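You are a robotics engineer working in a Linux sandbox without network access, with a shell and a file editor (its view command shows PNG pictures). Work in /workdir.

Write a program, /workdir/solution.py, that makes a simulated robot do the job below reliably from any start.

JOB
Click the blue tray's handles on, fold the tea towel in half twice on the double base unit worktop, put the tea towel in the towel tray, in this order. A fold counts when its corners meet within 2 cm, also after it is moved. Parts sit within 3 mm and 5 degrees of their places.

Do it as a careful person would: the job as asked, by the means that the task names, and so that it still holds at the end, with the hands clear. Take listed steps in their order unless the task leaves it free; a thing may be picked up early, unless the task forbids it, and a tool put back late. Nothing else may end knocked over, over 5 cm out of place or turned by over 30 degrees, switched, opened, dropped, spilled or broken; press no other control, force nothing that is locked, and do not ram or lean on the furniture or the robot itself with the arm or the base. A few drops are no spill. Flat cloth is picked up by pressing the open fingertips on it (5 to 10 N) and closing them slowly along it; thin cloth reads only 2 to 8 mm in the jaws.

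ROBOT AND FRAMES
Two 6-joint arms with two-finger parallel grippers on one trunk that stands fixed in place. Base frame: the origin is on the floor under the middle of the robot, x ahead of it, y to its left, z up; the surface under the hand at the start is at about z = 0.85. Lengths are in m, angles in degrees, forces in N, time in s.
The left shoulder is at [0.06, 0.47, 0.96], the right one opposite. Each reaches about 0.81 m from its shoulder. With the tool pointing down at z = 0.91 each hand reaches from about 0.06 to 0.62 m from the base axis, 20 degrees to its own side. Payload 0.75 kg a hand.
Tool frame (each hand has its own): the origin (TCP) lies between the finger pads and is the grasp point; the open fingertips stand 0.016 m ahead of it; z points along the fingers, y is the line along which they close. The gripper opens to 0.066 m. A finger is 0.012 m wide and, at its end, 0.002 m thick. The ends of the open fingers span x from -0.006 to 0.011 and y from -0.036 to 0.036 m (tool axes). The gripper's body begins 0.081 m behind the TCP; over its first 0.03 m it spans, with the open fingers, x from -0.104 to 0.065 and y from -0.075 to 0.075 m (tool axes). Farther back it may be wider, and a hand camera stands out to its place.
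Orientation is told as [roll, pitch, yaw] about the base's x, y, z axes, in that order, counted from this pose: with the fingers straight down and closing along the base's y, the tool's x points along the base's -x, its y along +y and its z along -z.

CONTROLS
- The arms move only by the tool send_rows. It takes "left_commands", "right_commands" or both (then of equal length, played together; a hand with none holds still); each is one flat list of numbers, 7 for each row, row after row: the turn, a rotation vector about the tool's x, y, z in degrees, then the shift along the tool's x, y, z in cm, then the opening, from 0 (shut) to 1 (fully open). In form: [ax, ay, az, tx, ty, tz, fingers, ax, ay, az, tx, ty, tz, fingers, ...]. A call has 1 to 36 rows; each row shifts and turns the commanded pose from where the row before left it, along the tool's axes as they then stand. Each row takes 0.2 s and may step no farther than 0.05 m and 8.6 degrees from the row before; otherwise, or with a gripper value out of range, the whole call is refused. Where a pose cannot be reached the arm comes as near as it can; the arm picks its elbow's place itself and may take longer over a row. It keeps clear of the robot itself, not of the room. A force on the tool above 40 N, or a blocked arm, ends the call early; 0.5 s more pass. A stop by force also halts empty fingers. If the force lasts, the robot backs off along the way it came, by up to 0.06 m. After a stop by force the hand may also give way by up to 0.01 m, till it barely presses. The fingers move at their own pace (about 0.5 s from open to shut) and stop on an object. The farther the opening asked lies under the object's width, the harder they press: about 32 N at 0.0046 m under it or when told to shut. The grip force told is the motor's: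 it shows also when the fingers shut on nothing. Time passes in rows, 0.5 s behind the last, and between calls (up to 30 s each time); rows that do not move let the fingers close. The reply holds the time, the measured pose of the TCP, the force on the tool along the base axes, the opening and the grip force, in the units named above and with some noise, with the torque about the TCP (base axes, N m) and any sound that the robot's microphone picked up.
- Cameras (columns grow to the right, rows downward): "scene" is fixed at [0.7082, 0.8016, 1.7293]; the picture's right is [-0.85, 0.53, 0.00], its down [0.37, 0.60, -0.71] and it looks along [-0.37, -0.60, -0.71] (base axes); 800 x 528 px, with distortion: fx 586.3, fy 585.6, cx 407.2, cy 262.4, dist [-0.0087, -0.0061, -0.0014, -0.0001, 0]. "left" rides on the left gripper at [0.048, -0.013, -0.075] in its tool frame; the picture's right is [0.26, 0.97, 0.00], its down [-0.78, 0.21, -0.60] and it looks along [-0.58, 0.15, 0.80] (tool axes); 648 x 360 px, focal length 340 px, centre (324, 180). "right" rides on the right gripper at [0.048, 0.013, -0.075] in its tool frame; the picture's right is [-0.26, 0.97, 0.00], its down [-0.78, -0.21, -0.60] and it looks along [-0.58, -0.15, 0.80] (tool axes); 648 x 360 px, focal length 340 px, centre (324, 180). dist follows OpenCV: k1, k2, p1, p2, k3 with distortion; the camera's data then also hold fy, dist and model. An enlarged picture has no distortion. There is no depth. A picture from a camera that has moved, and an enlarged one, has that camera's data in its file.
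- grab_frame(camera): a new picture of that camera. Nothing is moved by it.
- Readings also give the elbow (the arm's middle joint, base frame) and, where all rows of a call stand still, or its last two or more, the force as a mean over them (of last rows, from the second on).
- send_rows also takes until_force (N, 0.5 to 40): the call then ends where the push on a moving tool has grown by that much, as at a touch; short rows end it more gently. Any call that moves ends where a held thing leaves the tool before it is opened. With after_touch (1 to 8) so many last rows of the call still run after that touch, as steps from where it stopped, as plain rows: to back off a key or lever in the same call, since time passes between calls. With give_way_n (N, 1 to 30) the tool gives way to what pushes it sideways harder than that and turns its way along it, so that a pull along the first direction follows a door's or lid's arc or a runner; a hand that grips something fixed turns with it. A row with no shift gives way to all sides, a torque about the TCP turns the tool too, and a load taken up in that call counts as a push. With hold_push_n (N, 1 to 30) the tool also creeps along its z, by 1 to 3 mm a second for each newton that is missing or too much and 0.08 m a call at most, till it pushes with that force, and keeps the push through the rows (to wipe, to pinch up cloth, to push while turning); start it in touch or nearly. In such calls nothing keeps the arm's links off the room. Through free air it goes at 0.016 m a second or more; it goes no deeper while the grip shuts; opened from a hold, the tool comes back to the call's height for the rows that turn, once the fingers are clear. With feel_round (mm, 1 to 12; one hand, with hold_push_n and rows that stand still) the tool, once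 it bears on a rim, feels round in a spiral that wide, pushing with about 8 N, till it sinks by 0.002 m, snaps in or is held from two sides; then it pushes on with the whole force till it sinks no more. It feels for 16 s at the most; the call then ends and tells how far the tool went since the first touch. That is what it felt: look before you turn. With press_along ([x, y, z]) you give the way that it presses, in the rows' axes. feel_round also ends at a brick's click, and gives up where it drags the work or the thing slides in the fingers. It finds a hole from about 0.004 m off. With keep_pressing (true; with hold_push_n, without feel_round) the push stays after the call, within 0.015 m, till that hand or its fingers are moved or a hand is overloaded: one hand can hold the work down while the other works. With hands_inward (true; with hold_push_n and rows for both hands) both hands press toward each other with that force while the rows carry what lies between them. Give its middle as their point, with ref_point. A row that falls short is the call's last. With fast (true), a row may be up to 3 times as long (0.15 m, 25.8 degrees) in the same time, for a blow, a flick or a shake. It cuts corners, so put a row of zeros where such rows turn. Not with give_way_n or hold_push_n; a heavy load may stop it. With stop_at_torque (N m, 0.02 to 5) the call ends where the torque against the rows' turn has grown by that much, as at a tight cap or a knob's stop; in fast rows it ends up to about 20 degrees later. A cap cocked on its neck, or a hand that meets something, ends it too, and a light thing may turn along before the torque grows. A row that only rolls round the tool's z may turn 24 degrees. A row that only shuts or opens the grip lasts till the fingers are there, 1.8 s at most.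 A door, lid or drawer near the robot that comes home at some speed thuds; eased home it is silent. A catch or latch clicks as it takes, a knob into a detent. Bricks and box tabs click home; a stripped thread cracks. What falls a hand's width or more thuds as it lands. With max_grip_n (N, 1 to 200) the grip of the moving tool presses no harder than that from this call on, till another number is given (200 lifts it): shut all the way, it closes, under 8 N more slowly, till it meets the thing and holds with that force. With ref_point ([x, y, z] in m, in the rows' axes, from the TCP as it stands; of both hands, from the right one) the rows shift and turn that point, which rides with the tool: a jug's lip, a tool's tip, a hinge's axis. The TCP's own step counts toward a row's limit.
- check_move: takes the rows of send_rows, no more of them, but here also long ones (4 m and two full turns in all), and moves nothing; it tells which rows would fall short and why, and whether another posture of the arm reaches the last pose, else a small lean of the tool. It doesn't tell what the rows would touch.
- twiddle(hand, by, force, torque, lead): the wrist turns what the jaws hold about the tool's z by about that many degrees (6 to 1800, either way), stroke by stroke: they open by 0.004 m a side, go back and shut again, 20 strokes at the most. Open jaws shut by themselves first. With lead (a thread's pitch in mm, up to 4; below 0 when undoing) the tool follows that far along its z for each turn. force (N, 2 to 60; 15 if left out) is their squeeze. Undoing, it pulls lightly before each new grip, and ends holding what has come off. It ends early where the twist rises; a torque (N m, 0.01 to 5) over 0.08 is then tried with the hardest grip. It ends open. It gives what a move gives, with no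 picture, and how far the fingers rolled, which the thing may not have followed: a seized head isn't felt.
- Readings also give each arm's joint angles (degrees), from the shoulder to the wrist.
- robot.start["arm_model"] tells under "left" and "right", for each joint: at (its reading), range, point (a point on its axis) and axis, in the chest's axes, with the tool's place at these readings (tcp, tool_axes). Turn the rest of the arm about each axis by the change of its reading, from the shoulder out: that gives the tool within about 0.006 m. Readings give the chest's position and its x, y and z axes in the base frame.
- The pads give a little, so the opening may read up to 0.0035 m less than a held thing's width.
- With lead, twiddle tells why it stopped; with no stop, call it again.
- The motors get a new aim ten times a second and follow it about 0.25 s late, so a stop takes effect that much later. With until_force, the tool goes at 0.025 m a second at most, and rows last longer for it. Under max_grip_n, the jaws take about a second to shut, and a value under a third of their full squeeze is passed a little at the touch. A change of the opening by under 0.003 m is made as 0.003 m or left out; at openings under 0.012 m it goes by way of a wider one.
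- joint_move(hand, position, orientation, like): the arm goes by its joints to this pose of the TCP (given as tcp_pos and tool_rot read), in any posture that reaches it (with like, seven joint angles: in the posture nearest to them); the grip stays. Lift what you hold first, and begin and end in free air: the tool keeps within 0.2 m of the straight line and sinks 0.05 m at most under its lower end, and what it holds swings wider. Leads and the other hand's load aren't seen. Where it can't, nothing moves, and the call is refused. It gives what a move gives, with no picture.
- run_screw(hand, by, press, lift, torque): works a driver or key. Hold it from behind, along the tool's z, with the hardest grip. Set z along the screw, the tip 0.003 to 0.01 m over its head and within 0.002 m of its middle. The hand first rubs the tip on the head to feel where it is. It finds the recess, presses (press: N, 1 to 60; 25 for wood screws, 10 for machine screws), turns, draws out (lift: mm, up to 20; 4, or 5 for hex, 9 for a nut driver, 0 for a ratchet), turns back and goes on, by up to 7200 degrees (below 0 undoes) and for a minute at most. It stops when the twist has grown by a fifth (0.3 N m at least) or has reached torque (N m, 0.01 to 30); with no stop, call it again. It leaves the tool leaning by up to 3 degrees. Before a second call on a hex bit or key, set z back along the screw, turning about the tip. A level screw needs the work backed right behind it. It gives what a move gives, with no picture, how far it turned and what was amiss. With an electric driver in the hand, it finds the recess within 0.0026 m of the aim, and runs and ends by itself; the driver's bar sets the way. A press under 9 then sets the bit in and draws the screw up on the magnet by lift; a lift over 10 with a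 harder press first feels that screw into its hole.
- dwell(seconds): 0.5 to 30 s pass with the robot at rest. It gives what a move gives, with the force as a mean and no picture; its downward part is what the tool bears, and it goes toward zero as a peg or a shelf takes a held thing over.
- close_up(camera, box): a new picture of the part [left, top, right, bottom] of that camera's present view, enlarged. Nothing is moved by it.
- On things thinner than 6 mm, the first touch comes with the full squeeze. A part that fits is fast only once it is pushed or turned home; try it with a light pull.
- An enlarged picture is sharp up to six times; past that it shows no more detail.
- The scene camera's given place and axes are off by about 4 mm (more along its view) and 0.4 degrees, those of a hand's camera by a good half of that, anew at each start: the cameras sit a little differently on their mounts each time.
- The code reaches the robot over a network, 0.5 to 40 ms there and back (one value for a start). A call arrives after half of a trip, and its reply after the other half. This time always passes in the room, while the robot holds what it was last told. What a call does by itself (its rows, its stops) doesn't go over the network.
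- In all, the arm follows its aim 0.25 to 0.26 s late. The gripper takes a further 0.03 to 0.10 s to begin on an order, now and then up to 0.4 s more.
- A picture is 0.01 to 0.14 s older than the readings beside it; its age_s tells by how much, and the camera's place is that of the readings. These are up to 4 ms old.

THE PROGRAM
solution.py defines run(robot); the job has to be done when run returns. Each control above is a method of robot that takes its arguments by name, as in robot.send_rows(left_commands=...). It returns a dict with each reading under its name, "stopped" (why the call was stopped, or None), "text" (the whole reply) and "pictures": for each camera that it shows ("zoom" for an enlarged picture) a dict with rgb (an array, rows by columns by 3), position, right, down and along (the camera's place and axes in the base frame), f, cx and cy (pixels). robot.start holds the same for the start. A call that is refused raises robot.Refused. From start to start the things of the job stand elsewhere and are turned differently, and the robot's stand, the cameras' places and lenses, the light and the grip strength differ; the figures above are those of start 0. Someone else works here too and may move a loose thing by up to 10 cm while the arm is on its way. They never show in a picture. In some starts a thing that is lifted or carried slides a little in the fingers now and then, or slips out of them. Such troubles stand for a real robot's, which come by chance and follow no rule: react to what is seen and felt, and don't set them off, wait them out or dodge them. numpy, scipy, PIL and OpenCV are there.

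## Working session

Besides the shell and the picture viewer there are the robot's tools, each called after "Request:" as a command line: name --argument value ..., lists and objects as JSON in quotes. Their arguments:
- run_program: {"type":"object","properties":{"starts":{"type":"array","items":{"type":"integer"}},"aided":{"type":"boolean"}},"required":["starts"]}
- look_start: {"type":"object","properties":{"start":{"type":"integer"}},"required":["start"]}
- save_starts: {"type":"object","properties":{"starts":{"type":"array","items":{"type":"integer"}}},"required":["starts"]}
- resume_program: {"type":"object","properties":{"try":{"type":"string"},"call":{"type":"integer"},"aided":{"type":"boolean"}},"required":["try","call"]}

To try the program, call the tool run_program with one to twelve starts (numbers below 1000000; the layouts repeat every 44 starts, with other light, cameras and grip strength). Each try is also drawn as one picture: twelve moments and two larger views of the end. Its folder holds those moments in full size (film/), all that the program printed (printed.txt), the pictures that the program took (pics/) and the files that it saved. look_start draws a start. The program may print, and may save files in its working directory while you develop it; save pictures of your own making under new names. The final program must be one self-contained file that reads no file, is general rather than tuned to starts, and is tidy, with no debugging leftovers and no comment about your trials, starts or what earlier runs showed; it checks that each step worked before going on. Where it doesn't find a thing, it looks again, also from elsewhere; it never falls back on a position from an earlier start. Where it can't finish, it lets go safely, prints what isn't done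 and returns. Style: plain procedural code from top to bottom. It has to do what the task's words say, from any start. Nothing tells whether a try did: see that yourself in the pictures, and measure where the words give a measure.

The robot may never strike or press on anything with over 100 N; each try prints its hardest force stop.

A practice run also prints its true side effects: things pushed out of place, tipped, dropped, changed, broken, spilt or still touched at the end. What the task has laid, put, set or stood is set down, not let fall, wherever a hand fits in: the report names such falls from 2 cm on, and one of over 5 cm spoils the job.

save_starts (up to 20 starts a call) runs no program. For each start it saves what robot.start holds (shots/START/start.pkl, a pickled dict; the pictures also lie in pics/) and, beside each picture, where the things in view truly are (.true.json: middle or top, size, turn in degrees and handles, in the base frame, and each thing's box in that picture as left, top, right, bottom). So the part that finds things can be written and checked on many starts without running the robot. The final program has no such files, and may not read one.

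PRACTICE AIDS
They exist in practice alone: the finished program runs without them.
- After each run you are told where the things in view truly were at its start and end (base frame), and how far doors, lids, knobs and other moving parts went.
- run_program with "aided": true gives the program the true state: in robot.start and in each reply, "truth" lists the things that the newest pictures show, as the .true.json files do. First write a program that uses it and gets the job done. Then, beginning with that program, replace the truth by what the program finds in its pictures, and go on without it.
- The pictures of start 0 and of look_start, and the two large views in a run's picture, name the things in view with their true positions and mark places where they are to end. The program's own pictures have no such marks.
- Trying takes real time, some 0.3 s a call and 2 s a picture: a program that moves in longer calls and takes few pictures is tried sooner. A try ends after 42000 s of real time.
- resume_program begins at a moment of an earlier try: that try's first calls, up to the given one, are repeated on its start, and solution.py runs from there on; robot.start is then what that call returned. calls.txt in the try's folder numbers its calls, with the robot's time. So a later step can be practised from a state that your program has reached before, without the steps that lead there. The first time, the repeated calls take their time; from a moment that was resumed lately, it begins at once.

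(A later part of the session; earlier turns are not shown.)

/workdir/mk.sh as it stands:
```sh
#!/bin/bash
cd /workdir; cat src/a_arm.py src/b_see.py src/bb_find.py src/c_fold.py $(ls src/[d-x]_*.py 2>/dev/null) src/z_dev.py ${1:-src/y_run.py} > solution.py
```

```bash
cd /workdir; cat src/d_cloth.py; 
```

```text
# ---------------------------------------------------------------- handling the cloth

def slide(robot, layer, shown, spots, goal):
    """Press a fingertip of each hand on its spot of the layer and slide the cloth, kept taut, till the layer lies at the goal.

    Tells whether the layer still lay there to be slid."""
    spin = wrap(heading(goal[1][:, 0]) - heading(layer[1][:, 0]))
    pivot = np.mean(list(spots.values()), 0)
    start, end = flat(on(layer, pivot)), flat(on(goal, pivot))

    def place(spot, s):
        arm = turn(UP, spin * s) @ (flat(on(layer, spot)) - start)
        return start + (end - start) * [s, s * s, 0] + arm + unit(arm) * 0.004 * min(1, 5 * s) * abs(spin) / 90

    def leg(s, z, force=0):
        poses = {}
        for hand, spot in spots.items():
            point = place(spot, s)
            out = unit(point - SHOULDER[hand])
            axes = turn(np.cross(out, UP), 12) @ lean((-20 if hand == 'left' else 115) + spin * s / 4, 0)
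            push = force * (0.4 * unit(point - place(spot, s - 0.05)) - UP if s else -UP)
            poses[hand] = (*pressed(hand, reaching(hand, point + z * UP, axes), push), 0.)
        return poses

    move(robot, leg(0, 0.12), leg(0, 0.025))
    if not still_there(robot, layer, pivot, shown):
        return False
    move(robot, leg(0, 0.003, 5), step=0.012, touching=True)
    missed = {hand: flat(tip(hand)) - place(spot, 0) for hand, spot in spots.items()}
    count = 3 + int(max(np.linalg.norm(place(spot, 1) - place(spot, 0)) for spot in spots.values()) / 0.015)
    move(robot, *[leg(s, 0.003, 5) for s in np.linspace(0, 1, count)[1:]], touching=True)
    finish_slide(robot, {hand: place(spot, 1) + turn(UP, spin) @ missed[hand] for hand, spot in spots.items()})
    return True


def finish_slide(robot, ends):
    """Bring the pressing fingertips the rest of the way to these points and lift them off."""
    for _ in range(2):
        short = {hand: end - flat(tip(hand)) for hand, end in ends.items()}
        if max(np.linalg.norm(v) for v in short.values()) > 0.003:
            move(robot, {hand: (wanted[hand][0] + short[hand], wanted[hand][1]) for hand in ends}, touching=True)
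    here = {hand: pose(hand) for hand in ends}
    move(robot, here, *[{hand: reaching(hand, tip(hand) + z * UP, here[hand][1]) for hand in ends} for z in (0.01, 0.04)], step=0.015)


def holds_cloth(hands):
    return all(0.0006 < width(hand) < 0.011 for hand in hands)


def take(robot, layer, spots, shown, edge, style):
    """Scoop up the cloth where these spots of the layer overhang the worktop's edge.

    Gives the layer as each hand saw it, or None, with the hands drawn back, if one didn't get it."""
    tilts, roll, path = style
    ends = {hand: layer for hand in spots}

    def leg(x, z, gap=JAW, wide=0.):
        poses = {}
        for hand, spot in spots.items():
            lower = [edge + x - 0.006 * np.sin(np.radians(abs(tilts[hand]))), on(ends[hand], spot)[1] + wide * SIDE[hand], TOP + z]
            poses[hand] = (*at_tip(lower + turn(Y, -roll) @ X * gap / 2, side_on(hand, tilts[hand], roll)), gap / JAW)
        return poses

    move(robot, leg(path[0][0], 0.13, wide=0.02), leg(*path[0]))
    shares = []
    for hand, spot in spots.items():
        ends[hand], share = locate(hand_view(robot, hand), layer, spot, lambda at: around(spot, 0.13)(at) & shown(at), 0.006, 3, 0.003)
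        log('LOOK', TAG[0], hand, round(share, 2), 'vs scene', mm(on(ends[hand], spot) - on(layer, spot)))  #DEV
        shares.append(share)
    if min(shares) > 0.6:
        move(robot, leg(*path[1]), step=0.02)
        move(robot, *[leg(*point) for point in path[2:-1]], step=0.02)
        show('under', spots)  #DEV
        move(robot, leg(*path[-1]), leg(-0.002, 0.01), step=0.008)
        gaps = [JAW, 0.058, 0.05, 0.042, 0.034, 0.026, 0.02, 0.02]
        play(robot, {hand: [(*leg(-0.002, 0.01, gap)[hand][:2], before / JAW) for before, gap in zip(gaps, gaps[1:])] for hand in spots})
        jaws(robot, spots, 0, 5, max_grip_n=25)
        show('shut', spots)  #DEV
        wanted.update({hand: (pose(hand)[0], wanted[hand][1]) for hand in spots})
        if holds_cloth(spots):
            return ends
        jaws(robot, spots, 0.02)
    move(robot, leg(path[0][0], 0.01, 0.02), leg(path[0][0], 0.1, 0.02), step=0.015)
    return None


def mirror(a, b):
    """The reflection that lays a on b."""
    n = unit(b - a)
    return n * (n @ (a + b)), np.eye(3) - 2 * np.outer(n, n)


def carry_over(robot, starts, goals, style, yaw):
    """Take the held edge over the rest of the cloth and wait a little short of its goal. Tells whether it is still held."""
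    tilts, roll, _ = style

    def leg(s, z, roll):
        return {hand: reaching(hand, flat(starts[hand] + s * (goals[hand] - starts[hand])) + z * length * UP, side_on(hand, tilts[hand], roll, yaw * s)) for hand in starts}

    length = np.mean([np.linalg.norm(flat(goals[hand]) - flat(starts[hand])) for hand in starts])
    path = [(0.04, 0.11, roll), (0.2, 0.27, roll), (0.3, 0.35, roll), (0.4, 0.42, 26), (0.5, 0.46, 10), (0.65, 0.43, 0), (0.82, 0.27, 0)]
    move(robot, *[leg(*point) for point in path], leg(1 - 0.021 / length, 0.04 / length, 0), step=0.022)
    return holds_cloth(starts)


def lay_down(robot, goals, style, yaw, floor):
    """Set the held edge down and let go of it."""
    def leg(x, z, gap):
        return {hand: (*reaching(hand, flat(goal) + (x + gap / 2) * way(yaw) + (floor + z) * UP, side_on(hand, style[0][hand], 0, yaw)), gap / JAW) for hand, goal in goals.items()}

    move(robot, leg(-0.008, 0.022, 0), step=0.01)
    move(robot, leg(0, 0.008, 0), step=0.006)
    DEV['rel'] = {hand: tip(hand) for hand in goals}; DEV['down'] = look_truth(robot, 'down')  #DEV
    jaws(robot, goals, 0.014, 4)
    move(robot, leg(0.02, 0.043, 0.014), step=0.008)
    move(robot, shifted(goals, 0.03 * UP))


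def off_goal(layer, goal, spots):
    """How far these spots of the layer lie from their goal, toward or away from the worktop's edge."""
    return np.abs((on(layer, spots) - on(goal, spots))[..., 0]).max()


def clear_of(tray):
    return max(part[:, 1].max() for part in placed(TRAY, tray))


# ---------------------------------------------------------------- the first fold

# The reflection of the cut that brings both near corners as close to the far ones as its skew allows.
FIRST_CREASE = mirror(-way(-1.9), way(-1.9))
NEAR, FAR = {'left': NEAR_LEFT, 'right': NEAR_RIGHT}, {'left': FAR_LEFT, 'right': FAR_RIGHT}


def take_near_edge(robot, towel, tray, edge):
    """Slide the flat towel till it overhangs the worktop and take its near corners.

    Gives the towel, the scene's view of it and the towel as each hand saw it, or three Nones."""
    for attempt in range(7):
        TAG[0] = 'flat'  #DEV
        towel, view = find_layer(robot, towel, MIDDLE, everywhere, 0.28)
        if towel is None:
            break
        y = max(towel[0][1] - (0 if attempt else 0.015), clear_of(tray) + 0.217)
        goal = np.array([edge - 0.019 + 0.15, y, TOP + PLY]), np.eye(3)
        log('SLID', mm(edge - on(towel, CORNERS[:2])[:, 0]), 'true', mm(edge - true_corners()[:2, 0]), 'z', mm(true_corners()[:2, 2] - TOP))  #DEV
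        if off_goal(towel, goal, CORNERS[:2]) < 0.005 + 0.0005 * attempt and y - towel[0][1] < 0.015:
            TAG[0] = 'take1'  #DEV
            ends = take(robot, towel, {hand: NEAR[hand] - [0, 0.015 * SIDE[hand]] for hand in HANDS}, everywhere, edge, FIRST)
            if ends:
                return towel, view, ends
        elif slide(robot, towel, everywhere, {'left': NEAR_LEFT + [0.055, -0.07], 'right': NEAR_RIGHT + [0.055, 0.06]}, goal):
            towel = goal
        park(robot)
    return None, None, None


def fold_once(robot, towel, view, ends):
    """Lay the held near corners on the far ones. Gives the upper layer and where the lower corners lie, or two Nones."""
    c0 = true_corners()  #DEV
    move(robot, shifted(HANDS, -0.022 * X), step=0.008)
    before = locate(view, towel, MIDDLE, far_part, 0.002, 0.5)[0]
    TAG[0] = 'drawn1'  #DEV
    drawn_back, share = locate(scene_view(robot, towel[0], 0.28), (before[0] - 0.012 * X, before[1]), MIDDLE, far_part, 0.005, 1)
    towel = within(drawn_back, relative(before, towel))
    grips = {hand: spot_of(within(drawn_back, relative(before, ends[hand])), tip(hand)) - [0.003, 0] for hand in HANDS}
    c = true_corners()  #DEV
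    for i, hand in enumerate(HANDS): log('TAB1', hand, round(share, 2), 'taut', mm(NEAR[hand] - grips[hand]), 'true (tool)', mm((c[i] - tip(hand)) @ pose(hand)[1]), 'drawn', mm(on(drawn_back, FAR[hand]) - on(before, FAR[hand]))[:2], mm(c[3 - i] - c0[3 - i])[:2])  #DEV
    top = within(towel, FIRST_CREASE)
    yaw = heading(-top[1] @ towel[1].T @ X)
    goals = {hand: on(top, grips[hand]) - P['flop'] * X + P['apart'] * SIDE[hand] * Y for hand in HANDS}
    if not carry_over(robot, {hand: tip(hand) for hand in HANDS}, goals, FIRST, yaw):
        return None, None
    c1 = look_truth(robot, 'hover1')  #DEV
    lows = {}
    for hand in HANDS:
        TAG[0] = 'land1'  #DEV
        hidden = spot_of(towel, tip(hand))[0] + 0.002
        low, share = locate(hand_view(robot, hand), towel, FAR[hand], lambda at: around(FAR[hand], 0.2)(at) & (at[:, 0] > hidden), 0.005, 2, 0.001)
        log('LOOK land1', hand, round(share, 2), 'moved', mm(on(low, FAR[hand]) - on(towel, FAR[hand])), 'vs truth', mm(on(low, FAR[hand]) - c1[3 - HANDS.index(hand)]), 'w %.4f' % width(hand))  #DEV
        lows[hand] = on(low if share > 0.7 else towel, FAR[hand])
        goals[hand] = goals[hand] + lows[hand] - on(towel, FAR[hand])
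    lay_down(robot, goals, FIRST, yaw, PLY)
    park(robot)
    c2 = look_truth(robot, 'fold1')  #DEV
    for i, hand in enumerate(HANDS):  #DEV
        log('RES1', hand, 'miss', mm(c2[i] - c2[3 - i]), 'aimed', mm(on(top, NEAR[hand]) - on(towel, FAR[hand]))[:2], 'tip-low', mm(DEV['rel'][hand] - DEV['down'][3 - i]), 'tab', mm(DEV['down'][i] - DEV['rel'][hand]), 'hand', mm(DEV['rel'][hand] - goals[hand])[:2], 'low moved', mm(c1[3 - i] - c[3 - i])[:2], mm(DEV['down'][3 - i] - c1[3 - i])[:2], mm(c2[3 - i] - DEV['down'][3 - i])[:2])  #DEV
    return (top[0] + PLY * UP, top[1]), lows


def check_strip(robot, top, lows):
    """The strip's upper layer, and the spots of it that lie over the lower corners; or two Nones."""
    TAG[0] = 'strip'  #DEV
    top, view = find_layer(robot, top, STRIP_MIDDLE, near_half, 0.24)
    if top is None:
        return None, None
    under = {}
    for hand in HANDS:
        end, share = locate(view, top, NEAR[hand], lambda at: around(NEAR[hand], 0.1)(at) & near_half(at), 0.005, 3)
        planned = on(FIRST_CREASE, FAR[hand])[:2]
        under[hand] = planned + np.clip(spot_of(end, lows[hand]) - planned, -0.008, 0.008) * 0.7
        i = HANDS.index(hand); log('LOOK strip', hand, round(share, 2), 'vs rigid', mm(on(end, NEAR[hand]) - on(top, NEAR[hand])), 'vs truth', mm(on(end, NEAR[hand]) - true_corners()[i]), 'under', mm(on(end, under[hand]) - true_corners()[3 - i]), 'gap', mm(on(end, NEAR[hand]) - lows[hand]))  #DEV
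    return top, under


# ---------------------------------------------------------------- the second fold

CREASE_END = cloth(1, 0.48)


def take_strip_end(robot, top, edge):
    """Turn the strip to point away from the robot, with its right end over the worktop's edge, and take that end.

    Gives the strip's far end and its near end as each hand saw it, or two Nones."""
    axes = turn(UP, 92 - heading(top[1][:, :2] @ (CREASE_END - NEAR_RIGHT))) @ top[1]
    goal = np.array([edge - 0.012, max(-0.045, on(top, NEAR_RIGHT)[1] + 0.075), top[0][2]]) - axes[:, :2] @ NEAR_RIGHT, axes
    for attempt in range(6):
        slid = slide(robot, top, near_half, {'left': np.array([-0.06, 0.1]), 'right': np.array([-0.08, -0.115])}, goal)
        park(robot)
        TAG[0] = 'turned'  #DEV
        top, view = find_layer(robot, goal if slid else top, STRIP_MIDDLE, near_half, 0.24)
        if top is None:
            break
        near_end = locate(view, top, np.array([-0.075, -0.17]), right_end, 0.005, 3)[0]
        c = true_corners(); log('TURNED', 'off', mm(on(near_end, [NEAR_RIGHT, CREASE_END]) - on(goal, [NEAR_RIGHT, CREASE_END])), 'true over', mm(edge - c[1:3, 0]), 'z', mm(c[1:3, 2] - TOP), 'pairs', mm(c[0] - c[3]), mm(c[1] - c[2]))  #DEV
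        if off_goal(near_end, goal, [NEAR_RIGHT, CREASE_END]) < 0.0035 + 0.0005 * attempt:
            TAG[0] = 'take2'  #DEV
            ends = take(robot, near_end, {'left': CREASE_END - [0.027, 0], 'right': NEAR_RIGHT + [0.012, 0]}, near_half, edge, SECOND)
            if ends:
                return locate(view, top, NEAR_LEFT, left_end, 0.008, 5)[0], ends
            park(robot)
        else:
            top = near_end
    return None, None


def fold_again(robot, end, ends, under):
    """Lay the strip's held end on its far end. Gives the top layer, or None."""
    before = on(end, NEAR_LEFT)  #DEV
    tab = (on(ends['right'], (NEAR_RIGHT + under['right']) / 2) - tip('right')) * [1, 1, 0]
    back = (NEAREST - tip('right')[0]) * X
    move(robot, shifted(HANDS, back + 0.005 * UP), step=0.015)
    starts = {hand: tip(hand) for hand in HANDS}
    TAG[0] = 'far2'  #DEV
    end = end[0] + back + 0.008 * X, end[1]
    end, share = locate(scene_view(robot, on(end, NEAR_LEFT + [0.04, -0.04]), 0.14), end, NEAR_LEFT, left_end, 0.015, 5)
    c = true_corners(); log('TAB2', round(share, 2), 'plain', mm(tab), 'far end lag', mm(on(end, NEAR_LEFT) - before - back), 'free length %.0f' % (1000 * np.linalg.norm(flat(on(end, NEAR_LEFT)) - flat(tip('right')))), 'true (tool)', mm((c[1:3] - tip('right')) @ pose('right')[1]), 'far vs truth', mm(on(end, NEAR_LEFT) - c[0])[:2], 'under', mm(on(end, under['left']) - c[3])[:2])  #DEV
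    tab[0] = -0.0183 + 0.4 * (tab[0] + 0.0183)
    pair, target = starts['right'] + tab + P['lag2'] * X, on(end, (NEAR_LEFT + under['left']) / 2)
    crease = mirror(pair, target + P['bias2'] * Y)
    yaw = heading(-crease[1] @ X)
    goals = {hand: crease[0] + crease[1] @ starts[hand] - P['flop2'] * X for hand in HANDS}
    if not carry_over(robot, starts, goals, SECOND, yaw):
        return None
    c1 = look_truth(robot, 'hover2')  #DEV
    TAG[0] = 'land2'  #DEV
    hidden = spot_of(end, tip('right'))[1] + 0.002
    seen, share = locate(hand_view(robot, 'right'), end, NEAR_LEFT, lambda at: around(NEAR_LEFT, 0.14)(at) & near_half(at) & (at[:, 1] > hidden), 0.006, 3, 0.002)
    log('LOOK land2', round(share, 2), 'moved', mm(on(seen, NEAR_LEFT) - on(end, NEAR_LEFT)), 'vs truth', mm(on(seen, NEAR_LEFT) - c1[0]), 'under', mm(on(seen, under['left']) - c1[3]), 'w %.4f %.4f' % (width('left'), width('right')))  #DEV
    if share > 0.75:
        goals = {hand: goal + P['gain2'] * (on(seen, NEAR_LEFT) - on(end, NEAR_LEFT)) for hand, goal in goals.items()}
    lay_down(robot, goals, SECOND, yaw, 0.005)
    park(robot)
    c2 = look_truth(robot, 'fold2'); d = DEV['down']; low = [0, 3]  #DEV
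    log('RES2', spread(c2), 'miss', mm(c2[1:3].mean(0) - c2[low].mean(0)), 'tip-low', mm(DEV['rel']['right'] - d[low].mean(0)), 'tab', mm(d[1:3] - DEV['rel']['right']), 'hand', mm(DEV['rel']['right'] - goals['right'])[:2], 'low moved', *[mm((q - p)[low, :2].mean(0)) for p, q in ((c, c1), (c1, d), (d, c2))], 'yaw %.1f' % yaw)  #DEV
    axes = crease[1] @ ends['right'][1] @ FIRST_CREASE[1]
    return np.r_[target[:2] - axes[:2, :2] @ FAR_RIGHT, TOP + 4 * PLY], axes


# ---------------------------------------------------------------- taking the towel to the tray

PACKET_MIDDLE, PACKET_CORNER = np.array([0.075, -0.095]), np.array([0.146, -0.185])


def swivel(robot, packet, goal):
    """Press the left hand's open fingertips on the folded towel, draw it near, turn it round and slide it to the goal.

    Tells whether the towel still lay there to be slid."""
    spin = wrap(heading(goal[1][:, 0]) - heading(packet[1][:, 0]))
    start, end = flat(on(packet, PACKET_MIDDLE)), flat(on(goal, PACKET_MIDDLE))
    pivot = end + 0.035 * X if abs(spin) > 30 else start
    first = heading(start - SHOULDER['left'])
    path = [np.r_[start, first], np.r_[pivot, heading(pivot - SHOULDER['left'])], np.r_[pivot, first + spin], np.r_[end, first + spin]]

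    def leg(place, z, force=0, toward=np.zeros(3)):
        return {'left': (*pressed('left', reaching('left', place[:3] + z * UP, lean(place[3], 0)), force * (0.4 * toward - UP)), 1.)}

    move(robot, leg(path[0], 0.12), leg(path[0], 0.03))
    if not still_there(robot, packet, PACKET_MIDDLE, top_quarter):
        return False
    move(robot, leg(path[0], 0.007, 6), step=0.012, touching=True)
    missed = flat(tip('left')) - start
    legs = []
    for a, b in zip(path, path[1:]):
        length = np.linalg.norm((b - a)[:3])
        places = np.linspace(a, b, 2 + int(max(length / 0.015, abs(b - a)[3] / 6)))[1:]
        legs += [leg(place, 0.007, 6, (b - a)[:3] / max(length, 0.01)) for place in places]
    move(robot, *legs, touching=True)
    finish_slide(robot, {'left': end + turn(UP, spin) @ missed})
    return True


def take_packet(robot, packet, tray, edge):
    """Turn the folded towel till its four corners overhang the worktop, and take it by them. Tells whether it is held."""
    axes = turn(UP, 180 - heading(packet[1][:, :2] @ PACKET_CORNER)) @ packet[1]
    goal = np.array([edge - P['over3'], max(0.07, clear_of(tray) + 0.15), packet[0][2]]) - axes[:, :2] @ PACKET_CORNER, axes
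    for attempt in range(7):
        TAG[0] = 'packet'  #DEV
        packet = find_layer(robot, packet, np.array([0.1, -0.14]), top_quarter, 0.17)[0]
        if packet is None:
            break
        log('BROUGHT', mm(on(packet, PACKET_CORNER) - on(goal, PACKET_CORNER))[:2], round(wrap(heading(packet[1][:, 0]) - heading(goal[1][:, 0]))), spread(true_corners()), 'vs truth', mm(on(packet, FAR_RIGHT) - true_corners()[2]), 'over', mm(edge - true_corners()[:, 0]))  #DEV
        if off_goal(packet, goal, PACKET_CORNER) < 0.003 + 0.0005 * attempt and angle(packet[1].T @ goal[1], np.eye(3)) < 15:
            TAG[0] = 'take3'  #DEV
            if take(robot, packet, {'right': PACKET_CORNER}, top_quarter, edge, THIRD):
                look_truth(robot, 'held3'); log('HELD3', spread(true_corners()), mm((true_corners() - tip('right')) @ pose('right')[1]))  #DEV
                return True
        elif swivel(robot, packet, goal):
            packet = goal
        park(robot)
    return False


def lay_in_tray(robot, tray):
    """Lower the hanging towel into the tray, drawing it back over the floor so that it lies flat. Tells whether it is seen there."""
    tilt, length, roll = THIRD[0]['right'], 0.208, 20

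    def leg(back, z, roll, gap=0):
        yaw = wrap(heading(tray[1][:, 0]), 90) - 39
        point = tray[0] + (0.126 - back - gap / 2) * way(yaw) + (FLOOR + z) * UP
        return {'right': (*reaching('right', point, side_on('right', tilt, roll, yaw)), gap / JAW)}

    lifts = (0.02, 0.05, THIRD[1]), (0.09, 0.15, 20), (0.13, length + 0.1, 0)
    move(robot, *[{'right': reaching('right', tip('right') + [x, 0, z], side_on('right', tilt, r))} for x, z, r in lifts], step=0.025)
    look_truth(robot, 'hanging', tip('right') - 0.1 * UP); log('HANG', spread(true_corners()), 'tabs', mm((true_corners() - tip('right')) @ pose('right')[1][:, 2]), 'w %.4f' % width('right'))  #DEV
    for _ in range(3):
        if not holds_cloth(['right']):
            return False
        move(robot, leg(0.015, length + 0.1, 0), step=0.025)
        TAG[0] = 'tray3'  #DEV
        before, tray = tray, tray_in(robot)[0] or tray
        log('   tray moved', mm(tray[0] - before[0]))  #DEV
        if np.linalg.norm(tray[0] - before[0]) < 0.006:
            break
    move(robot, leg(0.008, length + 0.006, 0), step=0.015)
    move(robot, leg(0.04, length - 0.025, 0), leg(length / 2 + 0.02, length / 2 + 0.005, roll / 2), step=0.012)
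    move(robot, leg(length - 0.016, 0.035, roll), leg(length - 0.003, 0.014, roll), step=0.012)
    look_truth(robot, 'laid', tray[0]); log('LAID', spread(true_corners()), mm(true_corners().mean(0) - tip('right')))  #DEV
    jaws(robot, ['right'], 0.018, 4)
    move(robot, leg(length + 0.008, 0.05, roll, 0.018), leg(length + 0.015, 0.11, roll, 0.018), step=0.012)
    park(robot)
    TAG[0] = 'end'  #DEV
    view = scene_view(robot, tray[0], 0.2)
    floor = drawn(view, placed([block([-0.06, 0.06], [-0.05, 0.05], [0.02])], tray), tray[0], 0.2) > 0
    c = true_corners(); log('END', spread(c), mm(relative(tray, (c.mean(0), np.eye(3)))[0]), 'pale %.2f' % blue_or_grey(view, tray[0], 0.2)[floor].mean())  #DEV
    return blue_or_grey(view, tray[0], 0.2)[floor].mean() < -0.3
```

```bash
cd /workdir; ./mk.sh; python -c "import ast;ast.parse(open('solution.py').read())"; cp -r src src_028
```

```text
(no output)
```

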